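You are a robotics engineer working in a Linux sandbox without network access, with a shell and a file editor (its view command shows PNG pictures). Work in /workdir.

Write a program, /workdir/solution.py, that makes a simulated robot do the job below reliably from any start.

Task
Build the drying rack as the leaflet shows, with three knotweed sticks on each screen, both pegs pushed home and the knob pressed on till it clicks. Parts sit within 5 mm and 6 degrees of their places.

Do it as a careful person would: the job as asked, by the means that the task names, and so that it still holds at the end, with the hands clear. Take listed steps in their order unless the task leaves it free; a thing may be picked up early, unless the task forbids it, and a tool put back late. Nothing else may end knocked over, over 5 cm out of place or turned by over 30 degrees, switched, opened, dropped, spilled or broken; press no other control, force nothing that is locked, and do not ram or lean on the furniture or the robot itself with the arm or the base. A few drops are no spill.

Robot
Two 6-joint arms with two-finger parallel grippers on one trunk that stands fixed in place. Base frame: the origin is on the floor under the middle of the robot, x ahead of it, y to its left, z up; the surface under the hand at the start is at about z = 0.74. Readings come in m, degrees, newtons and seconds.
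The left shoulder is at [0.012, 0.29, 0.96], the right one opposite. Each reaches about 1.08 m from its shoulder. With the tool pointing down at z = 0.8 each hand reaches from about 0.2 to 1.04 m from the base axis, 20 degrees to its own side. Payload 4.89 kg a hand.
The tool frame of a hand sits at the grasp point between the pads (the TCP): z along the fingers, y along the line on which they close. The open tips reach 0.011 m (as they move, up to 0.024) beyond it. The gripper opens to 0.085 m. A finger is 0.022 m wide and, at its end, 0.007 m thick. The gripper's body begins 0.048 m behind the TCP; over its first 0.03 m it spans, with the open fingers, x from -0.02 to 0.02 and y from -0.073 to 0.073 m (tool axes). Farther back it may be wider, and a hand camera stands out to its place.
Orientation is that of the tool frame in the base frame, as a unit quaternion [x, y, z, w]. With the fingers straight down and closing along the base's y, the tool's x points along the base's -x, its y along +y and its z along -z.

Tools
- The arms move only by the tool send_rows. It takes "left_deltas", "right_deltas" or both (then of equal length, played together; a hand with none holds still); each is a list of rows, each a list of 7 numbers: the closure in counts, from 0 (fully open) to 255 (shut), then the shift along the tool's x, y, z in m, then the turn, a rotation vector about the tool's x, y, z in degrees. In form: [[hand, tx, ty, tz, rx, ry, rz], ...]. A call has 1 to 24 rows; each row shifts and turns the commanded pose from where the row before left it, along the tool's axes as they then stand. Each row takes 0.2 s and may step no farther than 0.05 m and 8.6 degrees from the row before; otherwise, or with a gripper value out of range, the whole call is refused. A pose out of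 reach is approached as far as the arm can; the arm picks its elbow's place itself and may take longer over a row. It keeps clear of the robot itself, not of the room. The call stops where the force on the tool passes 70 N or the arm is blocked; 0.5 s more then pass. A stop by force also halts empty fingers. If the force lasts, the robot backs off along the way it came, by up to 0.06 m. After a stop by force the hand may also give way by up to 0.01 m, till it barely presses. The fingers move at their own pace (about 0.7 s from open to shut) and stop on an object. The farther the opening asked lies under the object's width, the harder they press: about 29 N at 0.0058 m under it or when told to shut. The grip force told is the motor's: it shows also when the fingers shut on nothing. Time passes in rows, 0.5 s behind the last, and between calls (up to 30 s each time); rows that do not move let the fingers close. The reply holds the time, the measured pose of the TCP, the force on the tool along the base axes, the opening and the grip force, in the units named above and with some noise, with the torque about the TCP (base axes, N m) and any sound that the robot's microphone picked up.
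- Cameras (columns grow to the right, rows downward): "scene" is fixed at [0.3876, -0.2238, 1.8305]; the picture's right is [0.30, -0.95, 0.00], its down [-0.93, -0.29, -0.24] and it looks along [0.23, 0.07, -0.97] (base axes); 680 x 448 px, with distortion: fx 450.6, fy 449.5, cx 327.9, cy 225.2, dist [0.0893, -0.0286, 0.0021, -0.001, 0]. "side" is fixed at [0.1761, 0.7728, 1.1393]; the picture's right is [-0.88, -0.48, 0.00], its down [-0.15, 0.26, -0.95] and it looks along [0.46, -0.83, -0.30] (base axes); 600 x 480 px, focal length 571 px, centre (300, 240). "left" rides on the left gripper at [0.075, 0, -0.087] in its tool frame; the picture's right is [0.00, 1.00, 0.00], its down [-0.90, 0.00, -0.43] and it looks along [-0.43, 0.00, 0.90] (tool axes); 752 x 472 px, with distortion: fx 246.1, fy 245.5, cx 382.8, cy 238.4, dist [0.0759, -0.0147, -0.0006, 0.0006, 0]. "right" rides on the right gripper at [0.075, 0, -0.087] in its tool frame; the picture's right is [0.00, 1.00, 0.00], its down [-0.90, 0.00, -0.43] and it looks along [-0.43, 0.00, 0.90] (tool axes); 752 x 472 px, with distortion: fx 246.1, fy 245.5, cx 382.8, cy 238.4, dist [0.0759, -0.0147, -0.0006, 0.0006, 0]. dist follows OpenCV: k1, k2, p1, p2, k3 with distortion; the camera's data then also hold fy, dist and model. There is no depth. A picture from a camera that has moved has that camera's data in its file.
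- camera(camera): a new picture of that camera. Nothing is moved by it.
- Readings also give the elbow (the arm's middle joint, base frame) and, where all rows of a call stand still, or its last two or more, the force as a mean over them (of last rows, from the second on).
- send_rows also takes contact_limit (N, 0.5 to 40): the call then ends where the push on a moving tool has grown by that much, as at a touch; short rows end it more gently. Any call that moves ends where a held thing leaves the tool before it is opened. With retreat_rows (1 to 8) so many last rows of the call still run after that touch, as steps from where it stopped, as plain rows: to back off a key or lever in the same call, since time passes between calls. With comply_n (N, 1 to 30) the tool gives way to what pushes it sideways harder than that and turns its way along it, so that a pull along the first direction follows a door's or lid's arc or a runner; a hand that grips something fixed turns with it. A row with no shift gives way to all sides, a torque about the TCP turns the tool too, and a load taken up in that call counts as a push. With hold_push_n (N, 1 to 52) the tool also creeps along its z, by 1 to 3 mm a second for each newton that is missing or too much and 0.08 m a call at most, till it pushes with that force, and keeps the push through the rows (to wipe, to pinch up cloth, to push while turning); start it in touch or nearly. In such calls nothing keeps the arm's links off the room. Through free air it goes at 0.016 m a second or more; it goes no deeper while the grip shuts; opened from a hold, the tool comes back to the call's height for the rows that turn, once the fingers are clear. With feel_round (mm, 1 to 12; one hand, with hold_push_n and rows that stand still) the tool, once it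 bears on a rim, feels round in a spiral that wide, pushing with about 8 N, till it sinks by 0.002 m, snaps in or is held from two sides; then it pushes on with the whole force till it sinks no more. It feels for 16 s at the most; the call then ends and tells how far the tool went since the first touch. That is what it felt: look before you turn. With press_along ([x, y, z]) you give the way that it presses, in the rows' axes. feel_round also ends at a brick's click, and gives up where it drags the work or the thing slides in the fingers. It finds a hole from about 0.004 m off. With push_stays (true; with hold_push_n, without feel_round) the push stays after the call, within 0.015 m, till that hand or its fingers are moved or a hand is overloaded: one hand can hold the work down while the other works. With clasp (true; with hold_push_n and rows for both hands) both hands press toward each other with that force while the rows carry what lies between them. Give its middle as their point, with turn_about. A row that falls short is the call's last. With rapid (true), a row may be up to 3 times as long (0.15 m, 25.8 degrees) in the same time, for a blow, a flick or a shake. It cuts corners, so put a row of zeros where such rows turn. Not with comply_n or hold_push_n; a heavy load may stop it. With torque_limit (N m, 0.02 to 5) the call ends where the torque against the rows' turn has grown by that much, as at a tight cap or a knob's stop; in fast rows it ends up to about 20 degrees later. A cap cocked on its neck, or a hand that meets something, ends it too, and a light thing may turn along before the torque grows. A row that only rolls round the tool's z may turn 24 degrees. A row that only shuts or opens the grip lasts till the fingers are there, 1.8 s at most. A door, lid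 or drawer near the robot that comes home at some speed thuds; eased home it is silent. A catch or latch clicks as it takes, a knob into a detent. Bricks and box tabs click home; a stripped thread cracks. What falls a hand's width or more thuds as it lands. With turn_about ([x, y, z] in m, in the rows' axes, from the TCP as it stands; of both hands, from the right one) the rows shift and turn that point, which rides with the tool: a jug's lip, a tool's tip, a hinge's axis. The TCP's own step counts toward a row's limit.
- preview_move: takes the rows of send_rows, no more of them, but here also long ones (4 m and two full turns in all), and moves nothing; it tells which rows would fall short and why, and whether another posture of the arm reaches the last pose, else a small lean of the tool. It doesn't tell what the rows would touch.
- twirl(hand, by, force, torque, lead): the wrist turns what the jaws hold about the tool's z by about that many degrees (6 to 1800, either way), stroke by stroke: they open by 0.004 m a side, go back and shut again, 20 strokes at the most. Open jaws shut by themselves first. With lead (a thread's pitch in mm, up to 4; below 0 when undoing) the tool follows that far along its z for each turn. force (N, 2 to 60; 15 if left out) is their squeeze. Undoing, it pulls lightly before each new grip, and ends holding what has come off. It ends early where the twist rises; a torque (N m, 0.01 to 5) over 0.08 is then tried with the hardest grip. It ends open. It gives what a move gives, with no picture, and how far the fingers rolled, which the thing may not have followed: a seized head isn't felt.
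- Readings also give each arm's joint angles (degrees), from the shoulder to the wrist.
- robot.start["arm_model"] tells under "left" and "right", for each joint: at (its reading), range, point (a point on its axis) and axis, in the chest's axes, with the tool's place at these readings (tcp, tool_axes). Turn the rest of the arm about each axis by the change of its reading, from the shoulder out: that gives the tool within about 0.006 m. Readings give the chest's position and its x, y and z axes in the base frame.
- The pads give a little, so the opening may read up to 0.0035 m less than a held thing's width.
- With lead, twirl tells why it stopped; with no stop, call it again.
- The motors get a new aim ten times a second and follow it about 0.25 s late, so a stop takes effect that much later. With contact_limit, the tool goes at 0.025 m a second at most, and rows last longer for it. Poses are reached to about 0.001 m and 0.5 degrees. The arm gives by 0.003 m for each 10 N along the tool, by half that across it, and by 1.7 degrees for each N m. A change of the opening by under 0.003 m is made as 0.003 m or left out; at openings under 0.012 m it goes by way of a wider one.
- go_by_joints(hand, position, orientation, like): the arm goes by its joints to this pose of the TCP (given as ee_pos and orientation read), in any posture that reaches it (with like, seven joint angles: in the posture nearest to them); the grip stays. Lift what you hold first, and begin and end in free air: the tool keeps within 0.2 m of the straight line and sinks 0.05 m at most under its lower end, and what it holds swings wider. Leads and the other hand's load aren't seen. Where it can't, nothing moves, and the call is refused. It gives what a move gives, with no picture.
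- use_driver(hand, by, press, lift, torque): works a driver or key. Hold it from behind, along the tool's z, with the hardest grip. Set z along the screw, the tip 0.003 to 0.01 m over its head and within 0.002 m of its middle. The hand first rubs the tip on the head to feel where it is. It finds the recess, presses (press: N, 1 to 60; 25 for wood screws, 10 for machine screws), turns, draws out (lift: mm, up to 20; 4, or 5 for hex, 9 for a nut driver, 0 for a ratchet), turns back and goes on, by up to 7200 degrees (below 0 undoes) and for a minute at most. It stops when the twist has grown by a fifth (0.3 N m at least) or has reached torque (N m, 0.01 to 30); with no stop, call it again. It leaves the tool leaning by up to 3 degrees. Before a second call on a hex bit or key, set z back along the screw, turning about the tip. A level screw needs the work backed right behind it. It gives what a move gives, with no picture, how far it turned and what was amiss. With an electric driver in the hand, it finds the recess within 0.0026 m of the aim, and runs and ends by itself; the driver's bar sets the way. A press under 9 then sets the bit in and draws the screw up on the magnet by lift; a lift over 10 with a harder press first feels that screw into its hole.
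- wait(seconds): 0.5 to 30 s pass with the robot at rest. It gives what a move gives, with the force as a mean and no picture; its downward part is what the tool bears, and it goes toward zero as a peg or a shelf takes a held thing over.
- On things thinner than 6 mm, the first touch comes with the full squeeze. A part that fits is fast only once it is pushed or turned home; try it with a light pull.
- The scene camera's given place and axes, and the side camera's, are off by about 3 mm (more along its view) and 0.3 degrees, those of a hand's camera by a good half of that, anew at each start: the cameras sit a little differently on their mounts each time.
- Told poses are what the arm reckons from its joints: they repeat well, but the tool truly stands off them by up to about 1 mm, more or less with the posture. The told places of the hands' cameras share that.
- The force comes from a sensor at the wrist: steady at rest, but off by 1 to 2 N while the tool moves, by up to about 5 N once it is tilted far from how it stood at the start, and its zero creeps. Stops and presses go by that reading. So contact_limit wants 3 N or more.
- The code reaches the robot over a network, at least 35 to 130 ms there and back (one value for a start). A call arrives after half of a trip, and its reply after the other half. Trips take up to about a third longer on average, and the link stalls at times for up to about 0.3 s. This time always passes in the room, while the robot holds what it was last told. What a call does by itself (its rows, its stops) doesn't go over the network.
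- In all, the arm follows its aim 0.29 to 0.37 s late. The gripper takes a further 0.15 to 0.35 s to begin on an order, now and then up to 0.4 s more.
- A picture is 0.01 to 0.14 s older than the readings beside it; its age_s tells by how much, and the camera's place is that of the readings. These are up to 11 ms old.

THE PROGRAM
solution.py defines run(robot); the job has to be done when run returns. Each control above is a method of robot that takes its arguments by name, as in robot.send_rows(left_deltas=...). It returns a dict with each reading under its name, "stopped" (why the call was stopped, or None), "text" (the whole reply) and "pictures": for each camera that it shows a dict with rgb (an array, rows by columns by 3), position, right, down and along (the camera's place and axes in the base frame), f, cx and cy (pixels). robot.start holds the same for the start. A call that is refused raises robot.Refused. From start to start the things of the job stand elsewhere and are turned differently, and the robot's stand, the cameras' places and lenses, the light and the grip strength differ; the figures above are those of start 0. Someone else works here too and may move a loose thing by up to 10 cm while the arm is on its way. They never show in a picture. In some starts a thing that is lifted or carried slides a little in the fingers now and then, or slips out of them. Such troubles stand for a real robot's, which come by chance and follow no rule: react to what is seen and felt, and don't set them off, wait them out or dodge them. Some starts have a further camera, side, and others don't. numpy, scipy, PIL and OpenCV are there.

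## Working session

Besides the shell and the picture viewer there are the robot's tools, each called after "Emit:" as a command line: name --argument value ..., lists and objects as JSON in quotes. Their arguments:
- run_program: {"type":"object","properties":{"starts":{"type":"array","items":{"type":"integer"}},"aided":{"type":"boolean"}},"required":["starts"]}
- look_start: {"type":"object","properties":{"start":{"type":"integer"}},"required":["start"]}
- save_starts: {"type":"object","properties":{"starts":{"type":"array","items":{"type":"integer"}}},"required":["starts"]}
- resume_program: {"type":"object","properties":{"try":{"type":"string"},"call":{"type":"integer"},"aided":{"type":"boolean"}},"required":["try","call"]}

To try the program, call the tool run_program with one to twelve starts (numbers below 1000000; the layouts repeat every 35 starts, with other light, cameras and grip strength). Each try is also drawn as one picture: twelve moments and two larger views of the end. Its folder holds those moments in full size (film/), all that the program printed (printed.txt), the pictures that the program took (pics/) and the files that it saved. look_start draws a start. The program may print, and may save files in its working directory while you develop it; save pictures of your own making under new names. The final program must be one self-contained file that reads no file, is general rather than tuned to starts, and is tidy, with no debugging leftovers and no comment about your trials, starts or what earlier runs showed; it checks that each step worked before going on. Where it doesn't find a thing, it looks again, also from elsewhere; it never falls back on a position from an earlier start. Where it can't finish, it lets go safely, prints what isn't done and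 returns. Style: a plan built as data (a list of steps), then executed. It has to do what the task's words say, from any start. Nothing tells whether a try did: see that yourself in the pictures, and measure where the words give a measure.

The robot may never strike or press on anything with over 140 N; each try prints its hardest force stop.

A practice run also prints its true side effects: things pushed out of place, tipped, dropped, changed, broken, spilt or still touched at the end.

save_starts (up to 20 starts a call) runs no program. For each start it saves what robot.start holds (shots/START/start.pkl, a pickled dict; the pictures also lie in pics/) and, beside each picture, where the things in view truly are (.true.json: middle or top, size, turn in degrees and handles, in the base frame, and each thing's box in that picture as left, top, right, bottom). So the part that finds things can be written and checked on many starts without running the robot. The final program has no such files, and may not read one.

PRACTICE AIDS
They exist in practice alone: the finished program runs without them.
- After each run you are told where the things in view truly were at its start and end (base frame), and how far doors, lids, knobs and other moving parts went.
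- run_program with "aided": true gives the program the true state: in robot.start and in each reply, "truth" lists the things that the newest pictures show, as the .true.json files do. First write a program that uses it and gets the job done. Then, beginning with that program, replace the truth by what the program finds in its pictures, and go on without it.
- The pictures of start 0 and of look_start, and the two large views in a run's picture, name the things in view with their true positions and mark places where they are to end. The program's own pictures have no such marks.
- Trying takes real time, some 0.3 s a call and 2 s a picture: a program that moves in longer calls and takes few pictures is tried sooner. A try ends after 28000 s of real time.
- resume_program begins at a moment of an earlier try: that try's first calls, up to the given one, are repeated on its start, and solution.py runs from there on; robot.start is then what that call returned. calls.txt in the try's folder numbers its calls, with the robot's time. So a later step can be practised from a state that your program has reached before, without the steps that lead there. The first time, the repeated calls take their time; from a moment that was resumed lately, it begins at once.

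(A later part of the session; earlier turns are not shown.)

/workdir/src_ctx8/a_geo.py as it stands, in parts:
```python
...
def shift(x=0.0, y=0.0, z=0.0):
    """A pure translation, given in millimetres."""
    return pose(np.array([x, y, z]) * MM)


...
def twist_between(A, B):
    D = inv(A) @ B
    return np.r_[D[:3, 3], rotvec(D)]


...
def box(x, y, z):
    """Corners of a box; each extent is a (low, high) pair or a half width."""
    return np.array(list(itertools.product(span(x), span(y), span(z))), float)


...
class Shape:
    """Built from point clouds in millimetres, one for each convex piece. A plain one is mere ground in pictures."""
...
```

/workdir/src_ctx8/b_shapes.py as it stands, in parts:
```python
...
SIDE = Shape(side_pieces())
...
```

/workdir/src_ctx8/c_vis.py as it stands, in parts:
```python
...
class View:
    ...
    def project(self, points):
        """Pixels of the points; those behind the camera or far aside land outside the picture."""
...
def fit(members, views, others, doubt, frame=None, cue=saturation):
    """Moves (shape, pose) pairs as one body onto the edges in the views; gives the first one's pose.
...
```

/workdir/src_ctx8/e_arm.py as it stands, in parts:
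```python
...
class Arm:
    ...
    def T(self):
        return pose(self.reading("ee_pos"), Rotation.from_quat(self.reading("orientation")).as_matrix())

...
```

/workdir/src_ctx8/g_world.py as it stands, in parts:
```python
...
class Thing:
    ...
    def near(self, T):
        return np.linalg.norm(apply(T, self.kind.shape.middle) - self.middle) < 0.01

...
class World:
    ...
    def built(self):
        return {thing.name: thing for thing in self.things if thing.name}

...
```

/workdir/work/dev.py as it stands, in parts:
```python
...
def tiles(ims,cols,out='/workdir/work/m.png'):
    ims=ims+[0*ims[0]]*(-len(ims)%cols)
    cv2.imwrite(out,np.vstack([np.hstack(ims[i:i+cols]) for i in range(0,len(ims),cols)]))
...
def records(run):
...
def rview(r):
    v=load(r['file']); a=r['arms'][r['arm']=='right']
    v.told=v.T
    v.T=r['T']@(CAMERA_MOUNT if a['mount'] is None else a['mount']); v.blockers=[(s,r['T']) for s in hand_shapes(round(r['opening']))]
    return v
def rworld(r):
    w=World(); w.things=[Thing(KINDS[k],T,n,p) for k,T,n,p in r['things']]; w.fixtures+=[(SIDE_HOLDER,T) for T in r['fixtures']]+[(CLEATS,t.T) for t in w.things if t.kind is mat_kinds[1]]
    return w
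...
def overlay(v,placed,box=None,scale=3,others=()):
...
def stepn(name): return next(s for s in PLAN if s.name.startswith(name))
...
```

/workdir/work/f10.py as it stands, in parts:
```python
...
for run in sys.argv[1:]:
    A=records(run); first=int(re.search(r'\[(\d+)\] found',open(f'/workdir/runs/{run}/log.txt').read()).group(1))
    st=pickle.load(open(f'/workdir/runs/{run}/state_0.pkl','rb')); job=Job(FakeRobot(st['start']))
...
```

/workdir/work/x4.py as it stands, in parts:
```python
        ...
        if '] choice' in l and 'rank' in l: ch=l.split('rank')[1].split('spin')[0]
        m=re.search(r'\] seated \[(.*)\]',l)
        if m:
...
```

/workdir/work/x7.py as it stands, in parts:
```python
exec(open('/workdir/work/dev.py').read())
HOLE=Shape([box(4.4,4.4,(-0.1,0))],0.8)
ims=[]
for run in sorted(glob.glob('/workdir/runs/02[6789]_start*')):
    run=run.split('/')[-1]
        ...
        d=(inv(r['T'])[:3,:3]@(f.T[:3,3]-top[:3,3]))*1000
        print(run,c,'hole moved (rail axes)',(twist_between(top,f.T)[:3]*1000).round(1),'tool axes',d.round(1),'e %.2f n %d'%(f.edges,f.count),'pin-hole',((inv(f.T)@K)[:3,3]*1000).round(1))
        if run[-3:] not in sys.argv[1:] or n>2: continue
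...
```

View /workdir/work/m.png

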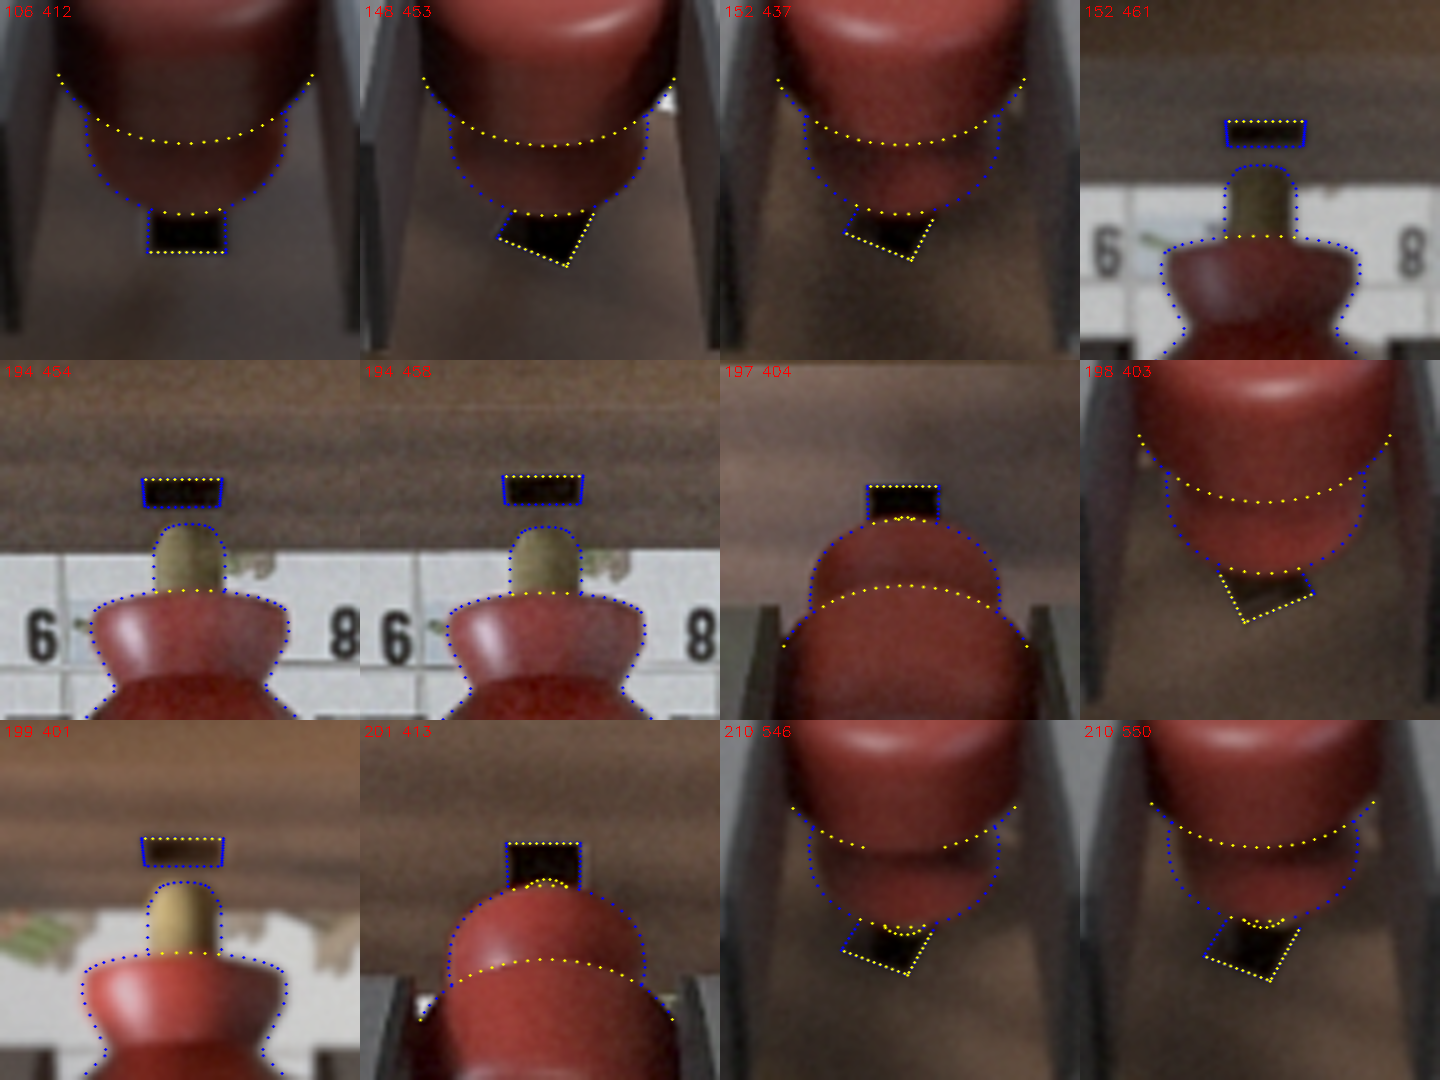

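```bash
cd /workdir; awk '/STEP fit the knob/{f=1} f' runs/028_start194/log.txt | grep -E "mv|load|refit rail|rack|seated" | sed -n 8,60p | cut -c1-200; awk '/STEP fit the knob/{f=1} f' runs/029_start210/log.txt | grep -E "mv|load|choice|seated|SETB" | sed -n 1,70p | cut -c1-200
```

```text
[447]   mv l 2  t 735.4 [590.2, 165.7, 828.3] err [-0.1, 0.2, -0.4] 0.0 F [-2.0, -0.1, 0.6] w 25.9 M [0.1, -0.2, 0.21] 
[448] load [ 0.  -0.3 -0.9 -0.2 -0.7  0. ] 0.86
[450]   mv l 24  t 741.6 [767.5, -84.6, 1043.0] err [-0.7, -0.8, 0.5] 0.13 F [-3.3, 1.2, 0.6] w 25.7 M [-0.13, -0.33, -0.04] 
[451]   mv l 9  t 744.1 [748.4, -213.6, 995.5] err [0.6, 0.3, 0.3] 0.21 F [-4.6, 1.9, 1.8] w 25.7 M [-0.14, -0.27, -0.2] 
[452] load [-0.   0.6 -0.4  0.4  0.1 -0. ] 0.9
[452] rack e0.48 c0.00 n533 at [765.7, -214.0, 771.5] h-90.8 d[-0.3, 0.0, -0.5] r[0.0, 0.0, 0.2]
[452] refit rail e0.53 c0.84 n327 at [764.9, -214.0, 913.5] h-90.7 d[-0.8, 0.0, -0.0] r[0.0, -0.1, 0.0]
[453]   mv l 1  t 745.5 [746.7, -213.3, 975.5] err [-0.0, 0.4, -0.1] 0.36 F [-4.3, 1.5, 1.6] w 25.7 M [-0.12, -0.27, -0.15] 
[454] load [-0.   0.   0.   0.2  0.   0. ] 0.84
[454] rack e0.49 c0.00 n511 at [765.9, -214.0, 771.9] h-90.8 d[0.2, 0.0, -0.1] r[0.1, 0.1, -0.1]
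[454] refit rail e0.55 c0.84 n318 at [765.2, -214.0, 913.7] h-90.8 d[-0.6, 0.0, 0.2] r[0.1, 0.0, 0.0]
[455]   mv l 1  t 747.0 [747.4, -213.7, 975.6] err [0.3, -0.0, -0.2] 0.16 F [-4.5, 1.7, 1.3] w 25.7 M [-0.14, -0.31, -0.18] 
[456]   mv l 5 {'contact_limit': 8} t 748.8 [746.6, -213.7, 971.1] err [-0.5, -0.0, 10.3] 0.13 F [-4.9, 1.8, 2.3] w 25.7 M [-0.15, -0.29, -0.2] STOP stopped in row 5 (left hand): the force on the tool
[456] seated [-7.4  0.  -7.2  0.7 -2.2  0.4]
[457]   mv l 1  t 749.7 [747.7, -213.9, 975.7] err [0.6, -0.2, -0.1] 0.15 F [-4.6, 1.6, 1.1] w 25.7 M [-0.11, -0.33, -0.17] 
[458] load [-0.1 -0.1  0.3 -0.   0.3  0. ] 0.82
[458] rack e0.49 c0.00 n516 at [765.4, -214.3, 772.1] h-90.7 d[-0.4, -0.3, 0.1] r[-0.0, 0.1, 0.2]
[458] refit rail e0.55 c0.83 n319 at [765.0, -214.1, 913.8] h-90.7 d[-0.5, 0.2, 0.3] r[-0.1, 0.2, -0.0]
[459]   mv l 1  t 751.1 [747.7, -214.0, 975.8] err [0.5, -0.1, -0.0] 0.23 F [-4.3, 1.8, 0.9] w 25.7 M [-0.13, -0.32, -0.17] 
[460]   mv l 5 {'contact_limit': 8} t 753.0 [746.9, -214.0, 971.0] err [-0.2, -0.1, 10.2] 0.17 F [-4.1, 1.8, 2.3] w 25.7 M [-0.14, -0.31, -0.19] STOP stopped in row 5 (left hand): the force on the too
[460] seated [-7.4 -0.1 -7.   0.5 -2.6 -1.4]
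[461]   mv l 1  t 753.9 [747.2, -213.4, 975.4] err [0.0, 0.5, -0.4] 0.37 F [-4.0, 1.9, 0.7] w 25.7 M [-0.15, -0.33, -0.21] 
[462] load [-0.1 -0.   0.1 -0.   0.3  0. ] 0.78
[462] rack e0.48 c0.00 n514 at [765.3, -214.3, 771.9] h-90.9 d[-0.1, -0.1, -0.1] r[0.0, 0.1, -0.2]
[462] refit rail e0.54 c0.86 n317 at [764.9, -214.2, 913.6] h-90.9 d[-0.4, 0.1, 0.1] r[-0.0, 0.1, -0.0]
[463]   mv l 1  t 755.3 [747.3, -215.4, 975.4] err [0.3, 0.1, -0.2] 0.31 F [-4.2, 1.8, 0.8] w 25.7 M [-0.16, -0.33, -0.19] 
[464]   mv l 5 {'contact_limit': 8} t 757.1 [746.6, -214.6, 971.1] err [-0.4, -0.6, 10.5] 0.27 F [-4.9, 1.4, 2.5] w 25.7 M [-0.11, -0.28, -0.16] STOP stopped in row 5 (left hand): the force on the too
[464] seated [-7.5 -0.5 -7.4 -1.5 -1.4 -4.3]
[465]   mv l 1  t 758.0 [747.9, -214.9, 975.1] err [0.8, -0.9, -0.5] 0.53 F [-4.1, 1.5, 1.0] w 25.7 M [-0.14, -0.32, -0.16] 
[466] load [-0.2  0.1  0.2  0.1  0.5 -0. ] 0.75
[466] rack e0.49 c0.00 n512 at [765.5, -213.6, 772.1] h-90.8 d[0.2, 0.7, 0.1] r[0.0, 0.1, 0.0]
[466] refit rail e0.54 c0.83 n319 at [765.0, -213.6, 913.8] h-90.8 d[-0.4, 0.1, 0.3] r[0.0, 0.0, 0.0]
[467]   mv l 1  t 759.5 [747.5, -212.7, 975.5] err [0.2, -0.8, -0.2] 0.44 F [-4.4, 1.2, 1.1] w 25.7 M [-0.1, -0.35, -0.11] 
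[468]   mv l 5 {'contact_limit': 8} t 761.4 [747.0, -212.3, 971.2] err [-0.3, 1.1, 10.5] 0.34 F [-5.0, 1.6, 2.8] w 25.7 M [-0.12, -0.28, -0.18] STOP stopped in row 5 (left hand): the force on the tool
[468] seated [-7.6  1.2 -7.3 -0.8 -4.  -4.3]
[469]   mv l 1  t 762.3 [747.6, -213.6, 975.1] err [0.3, -0.2, -0.6] 0.44 F [-4.6, 1.7, 0.9] w 25.7 M [-0.13, -0.34, -0.18] 
[470] load [-0.2 -0.1  0.2 -0.   0.5  0. ] 0.76
[470] rack e0.51 c0.00 n516 at [765.3, -213.7, 772.2] h-90.7 d[-0.2, -0.0, 0.2] r[0.0, 0.1, 0.2]
[470] refit rail e0.56 c0.85 n319 at [765.2, -213.6, 913.8] h-90.7 d[-0.1, 0.1, 0.3] r[0.0, 0.1, -0.1]
[471]   mv l 1  t 763.7 [749.7, -213.3, 975.3] err [0.5, 0.3, -0.4] 0.32 F [-3.8, 1.8, 1.7] w 25.7 M [-0.15, -0.2, -0.21] 
[472]   mv l 5 {'contact_limit': 8} t 765.5 [747.9, -213.6, 971.2] err [0.2, -0.1, 10.5] 0.18 F [-4.7, 1.0, 2.8] w 25.7 M [-0.14, -0.31, -0.13] STOP stopped in row 5 (left hand): the force on the tool
[472] seated [-7.8  0.  -7.  -2.6 -1.7  0.7]
[473]   mv l 1  t 766.5 [748.0, -213.5, 975.2] err [0.3, 0.0, -0.5] 0.29 F [-3.6, 1.1, 1.1] w 25.7 M [-0.09, -0.27, -0.11] 
[474] load [-1.5 -0.  -0.1  0.   3.3 -0. ] 0.78
[474] rack e0.51 c0.00 n518 at [765.6, -213.5, 772.2] h-90.7 d[0.2, 0.2, 0.2] r[0.0, 0.1, -0.0]
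[474] refit rail e0.55 c0.84 n318 at [765.5, -213.4, 913.9] h-90.7 d[-0.0, 0.1, 0.4] r[0.0, 0.1, -0.1]
[475]   mv l 1  t 767.9 [747.9, -212.8, 976.5] err [0.8, 0.5, -0.4] 0.5 F [-3.8, 1.5, 0.8] w 25.7 M [-0.12, -0.32, -0.15] 
[476]   mv l 5 {'contact_limit': 8} t 769.7 [748.5, -214.0, 964.3] err [-0.1, -0.7, 2.4] 0.35 F [-6.3, 1.5, 5.4] w 25.7 M [-0.12, -0.35, -0.15] 
[476] seated [-1.6 -0.6 -1.8  3.1  4.6  2.5]
[477]   mv l 1  t 771.4 [748.3, -213.9, 964.4] err [-0.2, 0.1, 0.1] 0.16 F [-4.3, 1.4, 1.7] w 37.5 M [-0.11, -0.31, -0.15] 
[478]   mv l 2  t 772.5 [718.2, -213.1, 994.7] err [0.6, 0.6, -2.6] 0.16 F [-3.8, 1.3, 1.0] w 37.5 M [-0.12, -0.33, -0.13] 
[479] rack e0.50 c0.00 n562 at [765.6, -213.7, 772.1] h-90.5 d[0.1, -0.2, 0.1] r[0.0, 0.1, 0.1]
[479] refit rail e0.55 c0.83 n300 at [765.6, -213.7, 913.8] h-90.6 d[-0.0, 0.0, 0.3] r[0.0, 0.1, -0.1]
[527] choice left wanted 1.4 rank 15 0 -82 spin 1 opening 43.6 seat 4
[528]   mv l 1  t 964.2 [360.3, 619.7, 1099.6] err [0.2, -0.1, -0.2] 0.24 F [-0.6, -0.4, -0.4] w 43.2 M [0.08, -0.1, -0.01] 
[530]   mv r 24  t 969.9 [390.3, -694.5, 1100.7] err [0.5, -0.9, -1.9] 0.6 F [1.5, -0.3, -0.6] w 50.5 M [0.06, 0.23, 0.0] 
[531]   mv r 1  t 970.8 [360.2, -699.9, 1099.8] err [0.2, 0.1, -0.2] 0.43 F [1.2, -0.1, 0.1] w 50.5 M [0.06, 0.19, 0.0] 
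[533]   mv l 24  t 976.5 [830.1, 219.6, 867.7] err [0.0, -0.3, -0.6] 0.28 F [-0.8, -0.5, 0.6] w 43.2 M [0.12, -0.14, 0.05] 
[534]   mv l 3  t 978.6 [834.3, 150.3, 826.3] err [-0.0, 1.1, 0.3] 0.17 F [-0.2, -0.4, -0.1] w 43.2 M [0.07, -0.06, 0.02] 
[536]   mv l 1  t 980.0 [835.4, 142.2, 802.8] err [-0.5, 0.4, 1.0] 0.04 F [0.3, -1.4, 0.3] w 43.2 M [0.19, 0.03, -0.03] 
[537]   mv l 1 {'contact_limit': 6} t 982.6 [835.6, 134.9, 777.5] err [0.1, -0.8, -0.1] 0.14 F [-0.3, -0.3, -0.3] w 43.2 M [0.02, -0.07, 0.03] 
[538]   mv l 1  t 984.5 [835.7, 134.9, 777.5] err [0.2, -0.5, -0.1] 0.09 F [-0.1, -0.4, 0.0] w 26.7 M [0.05, -0.05, 0.02] 
[539]   mv l 2  t 985.6 [835.3, 135.1, 827.7] err [-0.4, 0.2, 0.2] 0.11 F [-0.4, -0.7, -0.8] w 26.7 M [0.1, -0.09, 0.0] 
[540] load [ 0.1 -0.1 -0.2 -0.1  1.4 -0. ] 0.77
[542]   mv l 24  t 991.9 [874.8, -13.4, 983.7] err [-0.5, 0.4, -0.5] 0.22 F [-1.4, 0.5, -0.7] w 26.5 M [0.01, -0.19, -0.09] 
[543]   mv l 9  t 994.4 [718.2, -60.0, 981.1] err [-0.1, -0.1, -0.3] 0.37 F [-2.5, 0.6, -1.1] w 26.5 M [0.06, -0.21, -0.22] 
[544] load [ 0.6 -0.1  0.5 -0.2 -0.2 -0. ] 0.67
[545]   mv l 1 {'contact_limit': 8} t 996.5 [717.0, -63.2, 960.8] err [-0.2, -0.4, -0.2] 0.31 F [-2.7, 0.9, -0.9] w 26.5 M [0.05, -0.17, -0.28] 
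[546] load [-0.1  0.  -0.1 -0.1 -0.   0. ] 0.58
[547]   mv l 1 {'contact_limit': 8} t 998.2 [717.1, -63.1, 961.0] err [-0.4, -0.2, -0.2] 0.34 F [-2.4, 0.8, -1.2] w 26.5 M [0.06, -0.2, -0.25] 
[548]   mv l 5 {'contact_limit': 8} t 1000.1 [717.7, -62.8, 955.1] err [0.2, 0.1, 8.9] 0.1 F [-2.2, 1.4, -0.5] w 26.5 M [0.08, -0.26, -0.33] STOP stopped in row 5 (left hand): the force on the tool ch
[548] seated [ 8.9 -0.1 -0.9 -1.6 -0.5  0.4]
[549]   mv l 1 {'contact_limit': 12} t 1001.0 [717.4, -62.7, 961.3] err [-0.1, 0.2, 0.1] 0.19 F [-2.0, 1.1, -1.2] w 26.5 M [0.04, -0.22, -0.28] 
[550] load [ 0.5  0.1  0.5 -0.1 -0.9  0. ] 0.54
[551]   mv l 1 {'contact_limit': 8} t 1002.6 [717.4, -62.6, 961.4] err [0.2, 0.3, 0.3] 0.38 F [-2.0, 0.7, -1.4] w 26.5 M [0.06, -0.24, -0.25] 
[552]   mv l 5 {'contact_limit': 8} t 1004.5 [717.1, -63.0, 955.1] err [-0.1, -0.1, 9.0] 0.41 F [-1.8, 0.9, -1.2] w 20.0 M [0.07, -0.2, -0.25] STOP stopped in row 5 (left hand): the force on the tool 
[552] SETBACK fit the knob the knob has slipped out of the fingers
[553]   mv l 2  t 1005.6 [675.0, -77.7, 961.0] err [-0.1, 0.4, 0.0] 0.66 F [-1.4, 0.8, -0.5] w 20.0 M [0.03, -0.14, -0.22] 
[555]   mv l 24  t 1011.4 [734.3, 263.3, 1132.5] err [0.3, -0.2, 0.7] 0.14 F [-1.7, 0.0, -1.0] w 20.0 M [0.08, -0.28, -0.1] 
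[556]   mv l 24  t 1016.9 [538.5, 395.9, 1112.0] err [-0.1, -0.8, 1.3] 0.43 F [0.4, -1.6, -0.5] w 20.0 M [0.27, 0.04, 0.01] 
[557]   mv l 3  t 1018.4 [510.0, 400.1, 1109.6] err [0.0, 0.1, -0.4] 0.25 F [-0.1, -1.0, -0.8] w 20.0 M [0.16, -0.03, 0.01] 
[558]   mv l 1  t 1020.1 [510.0, 400.1, 1109.6] err [0.0, 0.1, -0.3] 0.15 F [0.1, -0.7, -1.0] w 85.3 M [0.12, 0.0, 0.01] 
[561]   mv l 9  t 1023.7 [809.8, 401.0, 1111.0] err [-0.2, 1.0, 1.0] 0.19 F [-0.4, -0.9, -0.9] w 85.3 M [0.14, -0.08, -0.01] 
[564]   mv l 8  t 1027.1 [770.9, 110.7, 1110.1] err [0.9, 0.7, 0.1] 0.19 F [-0.6, -0.8, -0.2] w 85.3 M [0.11, -0.11, -0.03] 
[567]   mv l 24  t 1033.0 [360.4, 619.2, 1098.3] err [0.4, -0.8, -1.7] 0.16 F [-0.5, -1.3, -0.2] w 85.3 M [0.19, -0.08, 0.0] 
[569]   mv r 10  t 1035.9 [489.9, -519.0, 1108.9] err [-0.1, 1.0, -1.1] 0.44 F [0.7, -0.4, 0.2] w 50.5 M [0.05, 0.1, -0.01] 
[570]   mv r 1  t 1037.4 [489.6, -518.2, 1108.9] err [-0.4, 1.4, -0.7] 0.18 F [1.5, -0.7, 0.0] w 85.3 M [0.09, 0.21, -0.01] 
[573]   mv r 9  t 1040.3 [810.2, -501.4, 1108.4] err [0.2, -1.4, -1.6] 0.36 F [1.2, -0.7, -0.6] w 85.3 M [0.13, 0.18, 0.0] 
[576]   mv r 9  t 1043.1 [829.4, -180.1, 1109.8] err [-0.6, -0.1, -0.2] 0.3 F [1.1, -0.7, -0.3] w 85.3 M [0.1, 0.15, -0.02] 
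[579]   mv r 10  t 1046.1 [509.6, -100.6, 1109.3] err [-0.4, -0.6, -0.7] 0.36 F [1.7, 0.0, 0.1] w 85.3 M [0.01, 0.26, -0.01] 
[582]   mv r 10  t 1049.1 [760.9, -31.0, 1110.7] err [-0.7, -0.4, 0.7] 0.28 F [0.5, -0.5, -0.6] w 85.3 M [0.08, 0.07, -0.01] 
[583] choice left wanted 1.4 rank 3 0 -82 spin 1 opening 43.6 seat 4
[584]   mv l 1  t 1058.6 [359.5, 618.9, 1098.3] err [-0.9, -0.3, 0.0] 0.26 F [0.3, -0.4, -0.9] w 43.2 M [0.07, 0.03, 0.0] 
[586]   mv r 24  t 1064.4 [554.3, -633.9, 1151.3] err [-2.8, 0.2, -1.0] 0.2 F [0.1, -0.4, -0.9] w 85.3 M [0.08, 0.03, 0.0] 
[587]   mv r 6  t 1066.5 [360.3, -699.5, 1100.0] err [0.3, 0.5, 0.0] 0.28 F [0.5, 0.4, -0.6] w 85.3 M [-0.05, 0.09, -0.03] 
[589]   mv l 23  t 1072.0 [843.3, 382.4, 816.9] err [-0.8, -1.2, -0.1] 0.11 F [-0.1, -0.7, 0.0] w 43.2 M [0.09, -0.03, -0.02] 
[591]   mv l 1  t 1073.4 [834.7, 377.4, 795.1] err [-0.9, -0.2, 0.5] 0.16 F [-0.1, -1.0, 0.0] w 43.2 M [0.15, -0.03, -0.02] 
[592]   mv l 1 {'contact_limit': 6} t 1075.1 [827.0, 372.5, 771.6] err [-0.1, -0.6, 0.1] 0.16 F [-0.1, 0.4, -0.3] w 43.2 M [-0.06, -0.01, 0.03] 
[593]   mv l 1  t 1077.2 [827.0, 372.5, 771.6] err [-0.1, -0.4, 0.0] 0.11 F [-0.2, 0.5, -0.5] w 27.5 M [-0.08, -0.02, 0.04] 
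[594]   mv l 2  t 1078.3 [827.2, 373.0, 820.9] err [0.2, 0.5, -0.7] 0.11 F [-0.1, -0.3, -0.8] w 27.5 M [0.03, -0.02, 0.0] 
[595] load [ 0.5  0.   0.1 -0.  -0.1 -0. ] 0.84
[597]   mv l 24  t 1085.0 [696.7, 115.9, 1100.1] err [-1.1, 1.1, 1.3] 0.24 F [-1.4, -0.1, -0.5] w 27.5 M [0.07, -0.18, -0.06] 
[598]   mv l 8  t 1087.3 [723.7, -58.9, 981.6] err [0.3, -0.1, 0.7] 0.48 F [-1.5, 0.1, -0.9] w 27.5 M [0.06, -0.17, -0.12] 
[599] load [ 0.1 -0.   0.1 -0.   0.   0. ] 0.58
[600]   mv l 1 {'contact_limit': 8} t 1089.5 [724.9, -61.0, 961.6] err [0.2, -0.4, 0.9] 0.4 F [-2.3, 0.9, -0.9] w 27.5 M [0.05, -0.19, -0.25] 
[601] load [-0.7  0.   0.  -0.1  1.9  0. ] 0.55
[601] SETBACK fit the knob the knob sits badly in the fingers
[602]   mv l 1 {'contact_limit': 12} t 1091.7 [724.7, -60.8, 981.3] err [0.0, -0.3, 0.6] 0.52 F [-1.7, 1.0, -1.9] w 27.5 M [0.1, -0.3, -0.25] 
[604]   mv l 24  t 1098.2 [812.2, 336.0, 1012.5] err [0.1, 0.6, 0.4] 0.21 F [-1.2, -0.2, -1.4] w 27.5 M [0.03, -0.16, 0.01] 
[605]   mv l 7  t 1100.4 [826.5, 371.6, 828.2] err [0.0, -0.6, 0.9] 0.13 F [-0.3, -0.6, -0.1] w 27.5 M [0.06, -0.06, 0.0] 
[606] load [ 0.3  0.   0.1 -0.  -0.4 -0. ] 0.8
[607]   mv l 1 {'contact_limit': 3.5} t 1102.4 [826.8, 372.0, 802.4] err [0.2, -0.2, -0.0] 0.28 F [0.0, 0.5, 0.5] w 27.5 M [-0.04, -0.06, 0.03] 
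[608] load [ 0.2 -0.  -0.1 -0.  -0.3 -0. ] 0.81
[609]   mv l 1 {'contact_limit': 3.5} t 1103.5 [826.8, 372.0, 802.4] err [0.1, -0.3, -0.0] 0.27 F [-0.2, -0.5, 0.0] w 27.5 M [0.06, -0.07, 0.01] 
[610]   mv l 5 {'contact_limit': 3.5} t 1105.9 [826.7, 372.7, 772.0] err [-0.0, 0.4, -0.4] 0.27 F [-0.1, 0.1, 0.2] w 27.5 M [0.0, -0.04, 0.04] 
[610] seated [ 0.3 -0.4  0.3 -2.5  4.   0.1]
[611]   mv l 1  t 1107.2 [826.8, 372.7, 772.9] err [0.1, 0.3, 0.6] 0.34 F [-0.4, 0.0, -0.6] w 37.2 M [-0.02, -0.05, 0.05] 
[612]   mv l 2  t 1108.3 [841.5, 380.1, 815.0] err [-0.0, 0.0, 0.2] 0.11 F [-0.4, -0.8, -0.2] w 37.2 M [0.09, -0.08, -0.03] 
[612] choice left wanted 1.4 rank 3 0 -82 spin 1 opening 34.6 seat 4
[613]   mv l 1  t 1110.2 [841.5, 380.0, 815.1] err [-0.0, -0.1, 0.2] 0.04 F [-0.1, -0.8, -0.3] w 34.5 M [0.1, -0.06, -0.04] 
[615]   mv l 1  t 1111.3 [843.7, 382.2, 817.1] err [-0.0, 0.5, -0.4] 0.23 F [-0.8, -1.1, -1.2] w 34.5 M [0.11, -0.08, -0.04] 
[617]   mv l 1  t 1112.6 [836.5, 377.9, 796.0] err [-0.3, -0.3, 0.7] 0.31 F [0.0, -0.7, 0.5] w 34.5 M [0.11, -0.05, -0.02] 
[618]   mv l 1 {'contact_limit': 6} t 1114.3 [828.7, 374.2, 772.2] err [0.2, 0.2, 0.1] 0.15 F [-0.6, -0.4, -0.2] w 34.5 M [0.06, -0.09, 0.01] 
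```

```bash
cd /workdir; cat > work/x8.py <<'E'
exec(open('/workdir/work/dev.py').read())
import re
SLOT=Shape([box(5.7,30.7,(-0.1,0))],1.5)
ims=[]
for run in sorted(glob.glob('/workdir/runs/02[6789]_start*')):
    run=run.split('/')[-1]
    A=records(run); cs=sorted(A)
    step='';last=None
    for l in open(f'/workdir/runs/{run}/log.txt'):
        if ' STEP ' in l: step=l.split(' STEP ')[1].split(' cpu')[0]
        if '  pic ' in l: last=int(l[1:l.index(']')])
        m=re.search(r'\] seated \[(.*)\]',l)
        if m and step.endswith('side'):
            d=np.linalg.norm([float(x) for x in m[1].split()[:3]])
            c=last; c2=cs[cs.index(c)+1]
            r=A[c]; i=r['arm']=='right'; w=rworld(A[c2]); b=w.built()
            K=r['T']@A[c2]['arms'][i]['in_hand']
            top=b['base'].T@stepn(step[8:]).place
            if np.linalg.norm(K[:2,3]-top[:2,3])>0.02: continue
            v=rview(r); v.blockers.append((SIDE,K))
            f=fit([(SLOT,top)],[v],[t.placed for t in w.things if t.name.endswith('side') and not t.near(top)],(1.5,1.5,0.01,0.01,0.01,0.3),top,darkness)
            print(run,c,step[8:],'FAIL' if d>3 else 'ok  ','slot moved',(twist_between(top,f.T)[:3]*1000).round(1),'e %.2f n %d'%(f.edges,f.count),'tenon-slot',((inv(f.T)@K@shift(z=-24.5))[:3,3]*1000).round(1))
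            if d>3 and run[-3:]!='171' and len(ims)<12:
                p=v.project(top[:3,3]).astype(int)
                bx=(p[0]-45,p[1]-55,p[0]+45,p[1]+35); v.blockers.pop()
                im=overlay(v,[(SLOT,f.T),(SIDE,K)],bx,4); cv2.putText(im,run[-3:]+' '+str(c),(3,16),0,0.5,(0,0,255),1); ims.append(im)
tiles(ims,4)
E
python work/x8.py | grep -v start171
```

```text
026_start106 40 first side ok   slot moved [0. 0. 0.] e 0.00 n 0 tenon-slot [ 0.6 -0.4  6.1]
026_start106 59 second side FAIL slot moved [0. 0. 0.] e 0.00 n 0 tenon-slot [ 0.4 -0.   6.6]
026_start106 63 second side ok   slot moved [-0.  0.  0.] e 0.00 n 0 tenon-slot [-1.4 -0.6  5. ]
026_start109 40 first side ok   slot moved [0. 0. 0.] e 0.00 n 0 tenon-slot [-0.  -1.7  4.5]
026_start109 59 second side ok   slot moved [-0.  0.  0.] e 0.00 n 0 tenon-slot [ 0.3 -0.5  6.3]
026_start111 40 first side ok   slot moved [0. 0. 0.] e 0.00 n 0 tenon-slot [0.5 0.3 5.8]
026_start111 59 second side ok   slot moved [-0.  0.  0.] e 0.00 n 0 tenon-slot [0.2 0.3 5.5]
026_start118 40 first side ok   slot moved [0. 0. 0.] e 0.00 n 0 tenon-slot [-0.1 -0.5  6.6]
026_start118 59 second side ok   slot moved [0. 0. 0.] e 0.00 n 0 tenon-slot [ 0.1 -1.3  5.5]
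026_start121 40 first side ok   slot moved [-0.  0.  0.] e 0.00 n 0 tenon-slot [-0.2  0.4  6.2]
026_start121 59 second side ok   slot moved [-0.  0.  0.] e 0.00 n 0 tenon-slot [ 0.8 -1.4  4.9]
026_start122 87 first side ok   slot moved [0. 0. 0.] e 0.00 n 0 tenon-slot [-1.2  0.2  5.4]
026_start122 106 second side ok   slot moved [0. 0. 0.] e 0.00 n 0 tenon-slot [-1.6 -0.9  5.7]
026_start130 40 first side ok   slot moved [ 0. -0.  0.] e 0.00 n 0 tenon-slot [-0.4 -0.7  5.6]
026_start130 59 second side ok   slot moved [0. 0. 0.] e 0.00 n 0 tenon-slot [ 0.2 -0.3  5.9]
026_start154 40 first side ok   slot moved [0. 0. 0.] e 0.00 n 0 tenon-slot [0.5 1.6 5.7]
026_start154 59 second side ok   slot moved [0. 0. 0.] e 0.00 n 0 tenon-slot [-0.5  0.1  6. ]
027_start143 40 first side ok   slot moved [-0.  0.  0.] e 0.00 n 0 tenon-slot [-0.7 -0.2  3.9]
027_start143 59 second side ok   slot moved [0. 0. 0.] e 0.00 n 0 tenon-slot [ 0.3 -1.2  6.1]
027_start145 40 first side ok   slot moved [0. 0. 0.] e 0.00 n 0 tenon-slot [-1.2 -0.8  6.1]
027_start145 59 second side ok   slot moved [0. 0. 0.] e 0.00 n 0 tenon-slot [ 0.6 -0.6  5.9]
027_start147 127 first side FAIL slot moved [ 0. -0.  0.] e 0.00 n 0 tenon-slot [-0.3 -0.5  4.9]
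027_start147 131 first side ok   slot moved [ 0. -0.  0.] e 0.00 n 0 tenon-slot [1.9 0.  5.3]
027_start148 40 first side ok   slot moved [0. 0. 0.] e 0.00 n 0 tenon-slot [ 0.8 -0.5  5.9]
027_start148 59 second side ok   slot moved [0. 0. 0.] e 0.00 n 0 tenon-slot [0.3 0.7 6.1]
027_start149 40 first side ok   slot moved [0. 0. 0.] e 0.00 n 0 tenon-slot [ 1.1 -0.   4.9]
027_start149 59 second side ok   slot moved [-0.  0.  0.] e 0.00 n 0 tenon-slot [0.2 0.5 5.4]
027_start150 40 first side ok   slot moved [0. 0. 0.] e 0.00 n 0 tenon-slot [ 0.1 -0.1  5.7]
027_start150 59 second side ok   slot moved [0. 0. 0.] e 0.00 n 0 tenon-slot [ 0.8 -0.1  4.7]
027_start151 40 first side ok   slot moved [0. 0. 0.] e 0.00 n 0 tenon-slot [-0.6 -1.2  4.9]
027_start151 59 second side ok   slot moved [0. 0. 0.] e 0.00 n 0 tenon-slot [-1.3 -0.8  5.2]
027_start152 40 first side ok   slot moved [0. 0. 0.] e 0.00 n 0 tenon-slot [-0.  -0.3  5.7]
027_start152 59 second side ok   slot moved [ 0. -0.  0.] e 0.00 n 0 tenon-slot [-0.7 -0.6  5.6]
027_start155 69 first side ok   slot moved [-0. -0.  0.] e 0.00 n 0 tenon-slot [ 0.9 -0.9  5.4]
027_start155 88 second side ok   slot moved [0. 0. 0.] e 0.00 n 0 tenon-slot [0.4 1.1 5.1]
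027_start158 40 first side ok   slot moved [-0. -0.  0.] e 0.00 n 0 tenon-slot [-0.6 -0.7  6.5]
027_start158 59 second side ok   slot moved [0. 0. 0.] e 0.00 n 0 tenon-slot [-1.  -0.6  5.7]
027_start173 40 first side ok   slot moved [ 0. -0.  0.] e 0.00 n 0 tenon-slot [-1.4 -0.4  6.1]
027_start173 59 second side ok   slot moved [-0.  0.  0.] e 0.00 n 0 tenon-slot [ 0.5 -0.6  5.5]
028_start194 78 first side ok   slot moved [ 0. -0.  0.] e 0.00 n 0 tenon-slot [ 1.  -0.3  5.7]
028_start194 97 second side ok   slot moved [0. 0. 0.] e 0.00 n 0 tenon-slot [0.  1.  5.6]
028_start196 40 first side FAIL slot moved [0. 0. 0.] e 0.00 n 0 tenon-slot [1.  1.6 4. ]
028_start196 44 first side ok   slot moved [0. 0. 0.] e 0.00 n 0 tenon-slot [-0.1 -0.8  6. ]
028_start196 96 first side FAIL slot moved [0. 0. 0.] e 0.00 n 0 tenon-slot [ 0.3 10.2 26. ]
028_start196 219 first side ok   slot moved [-0.  0.  0.] e 0.00 n 0 tenon-slot [0.6 0.3 4.8]
028_start196 269 first side FAIL slot moved [ 0. -0.  0.] e 0.00 n 0 tenon-slot [ 5.8 -0.7  5.5]
028_start197 40 first side ok   slot moved [0. 0. 0.] e 0.00 n 0 tenon-slot [-0.2  0.1  5.8]
028_start197 59 second side ok   slot moved [0. 0. 0.] e 0.00 n 0 tenon-slot [-0.2 -0.2  5.8]
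028_start198 40 first side ok   slot moved [0. 0. 0.] e 0.00 n 0 tenon-slot [ 0.3 -0.2  5.3]
028_start198 59 second side ok   slot moved [ 0. -0.  0.] e 0.00 n 0 tenon-slot [0.6 0.2 5.3]
028_start199 40 first side ok   slot moved [-0.  0.  0.] e 0.00 n 0 tenon-slot [ 0.6 -0.   6.4]
028_start199 59 second side ok   slot moved [0. 0. 0.] e 0.00 n 0 tenon-slot [-1.   1.   6.5]
028_start201 41 first side FAIL slot moved [0. 0. 0.] e 0.00 n 0 tenon-slot [1.4 1.3 4.2]
028_start201 45 first side FAIL slot moved [0. 0. 0.] e 0.00 n 0 tenon-slot [ 0.7 -0.2  5.5]
028_start201 49 first side ok   slot moved [0. 0. 0.] e 0.00 n 0 tenon-slot [1.4 0.3 5.8]
028_start201 72 second side ok   slot moved [-0.  0.  0.] e 0.00 n 0 tenon-slot [0.2 0.2 6.4]
028_start202 40 first side ok   slot moved [0. 0. 0.] e 0.00 n 0 tenon-slot [-0.2  0.8  6.6]
028_start202 59 second side ok   slot moved [0. 0. 0.] e 0.00 n 0 tenon-slot [-0.6 -0.4  5.9]
028_start203 68 first side FAIL slot moved [0. 0. 0.] e 0.00 n 0 tenon-slot [-0.3 -0.   6.4]
028_start203 72 first side ok   slot moved [0. 0. 0.] e 0.00 n 0 tenon-slot [ 1.  -0.6  5.4]
028_start203 91 second side ok   slot moved [0. 0. 0.] e 0.00 n 0 tenon-slot [0.6 0.2 5.8]
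028_start204 40 first side FAIL slot moved [0. 0. 0.] e 0.00 n 0 tenon-slot [0.3 1.7 6. ]
028_start204 44 first side ok   slot moved [0. 0. 0.] e 0.00 n 0 tenon-slot [ 0.4 -3.2  5.5]
028_start204 63 second side ok   slot moved [0. 0. 0.] e 0.00 n 0 tenon-slot [-0.1  1.   6. ]
028_start205 40 first side ok   slot moved [ 0. -0.  0.] e 0.00 n 0 tenon-slot [-0.2  0.7  5.5]
028_start205 59 second side ok   slot moved [0. 0. 0.] e 0.00 n 0 tenon-slot [-0.7 -0.4  5.7]
028_start207 40 first side FAIL slot moved [0. 0. 0.] e 0.00 n 0 tenon-slot [-0.5 -0.6  4.7]
028_start207 44 first side ok   slot moved [ 0. -0.  0.] e 0.00 n 0 tenon-slot [ 2.4 -0.7  5.5]
028_start207 63 second side ok   slot moved [-0.  0.  0.] e 0.00 n 0 tenon-slot [-0.7  0.1  4.9]
028_start209 40 first side ok   slot moved [0. 0. 0.] e 0.00 n 0 tenon-slot [ 0.1 -0.7  6.1]
028_start209 59 second side ok   slot moved [0. 0. 0.] e 0.00 n 0 tenon-slot [-0.1  0.7  4.7]
029_start210 40 first side ok   slot moved [-0.  0.  0.] e 0.00 n 0 tenon-slot [0.2 0.2 5.9]
029_start210 59 second side ok   slot moved [-0.  0.  0.] e 0.00 n 0 tenon-slot [ 0.6 -0.4  6.2]
029_start211 40 first side FAIL slot moved [0. 0. 0.] e 0.00 n 0 tenon-slot [-0.7  1.1  5.8]
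029_start211 44 first side ok   slot moved [0. 0. 0.] e 0.00 n 0 tenon-slot [1.7 0.5 5.5]
029_start212 43 first side FAIL slot moved [0. 0. 0.] e 0.00 n 0 tenon-slot [ 0.9 -0.4  5.1]
029_start212 47 first side ok   slot moved [0. 0. 0.] e 0.00 n 0 tenon-slot [-0.4 -4.   6. ]
029_start212 66 second side ok   slot moved [ 0. -0.  0.] e 0.00 n 0 tenon-slot [ 0.3 -0.2  5.6]
029_start215 40 first side ok   slot moved [0. 0. 0.] e 0.00 n 0 tenon-slot [1.  1.3 6.4]
029_start215 98 second side FAIL slot moved [0. 0. 0.] e 0.00 n 0 tenon-slot [ 0.9 -1.1  6.2]
029_start215 102 second side ok   slot moved [0. 0. 0.] e 0.00 n 0 tenon-slot [ 0.2 -0.9  5.3]
029_start222 40 first side ok   slot moved [-0.  0.  0.] e 0.00 n 0 tenon-slot [0.8 0.8 5. ]
029_start222 59 second side ok   slot moved [0. 0. 0.] e 0.00 n 0 tenon-slot [-0.8 -0.4  4.5]
029_start230 40 first side ok   slot moved [-0.  0.  0.] e 0.00 n 0 tenon-slot [0.2 1.3 5.6]
029_start230 59 second side ok   slot moved [0. 0. 0.] e 0.00 n 0 tenon-slot [-0.9  0.4  4.9]
```

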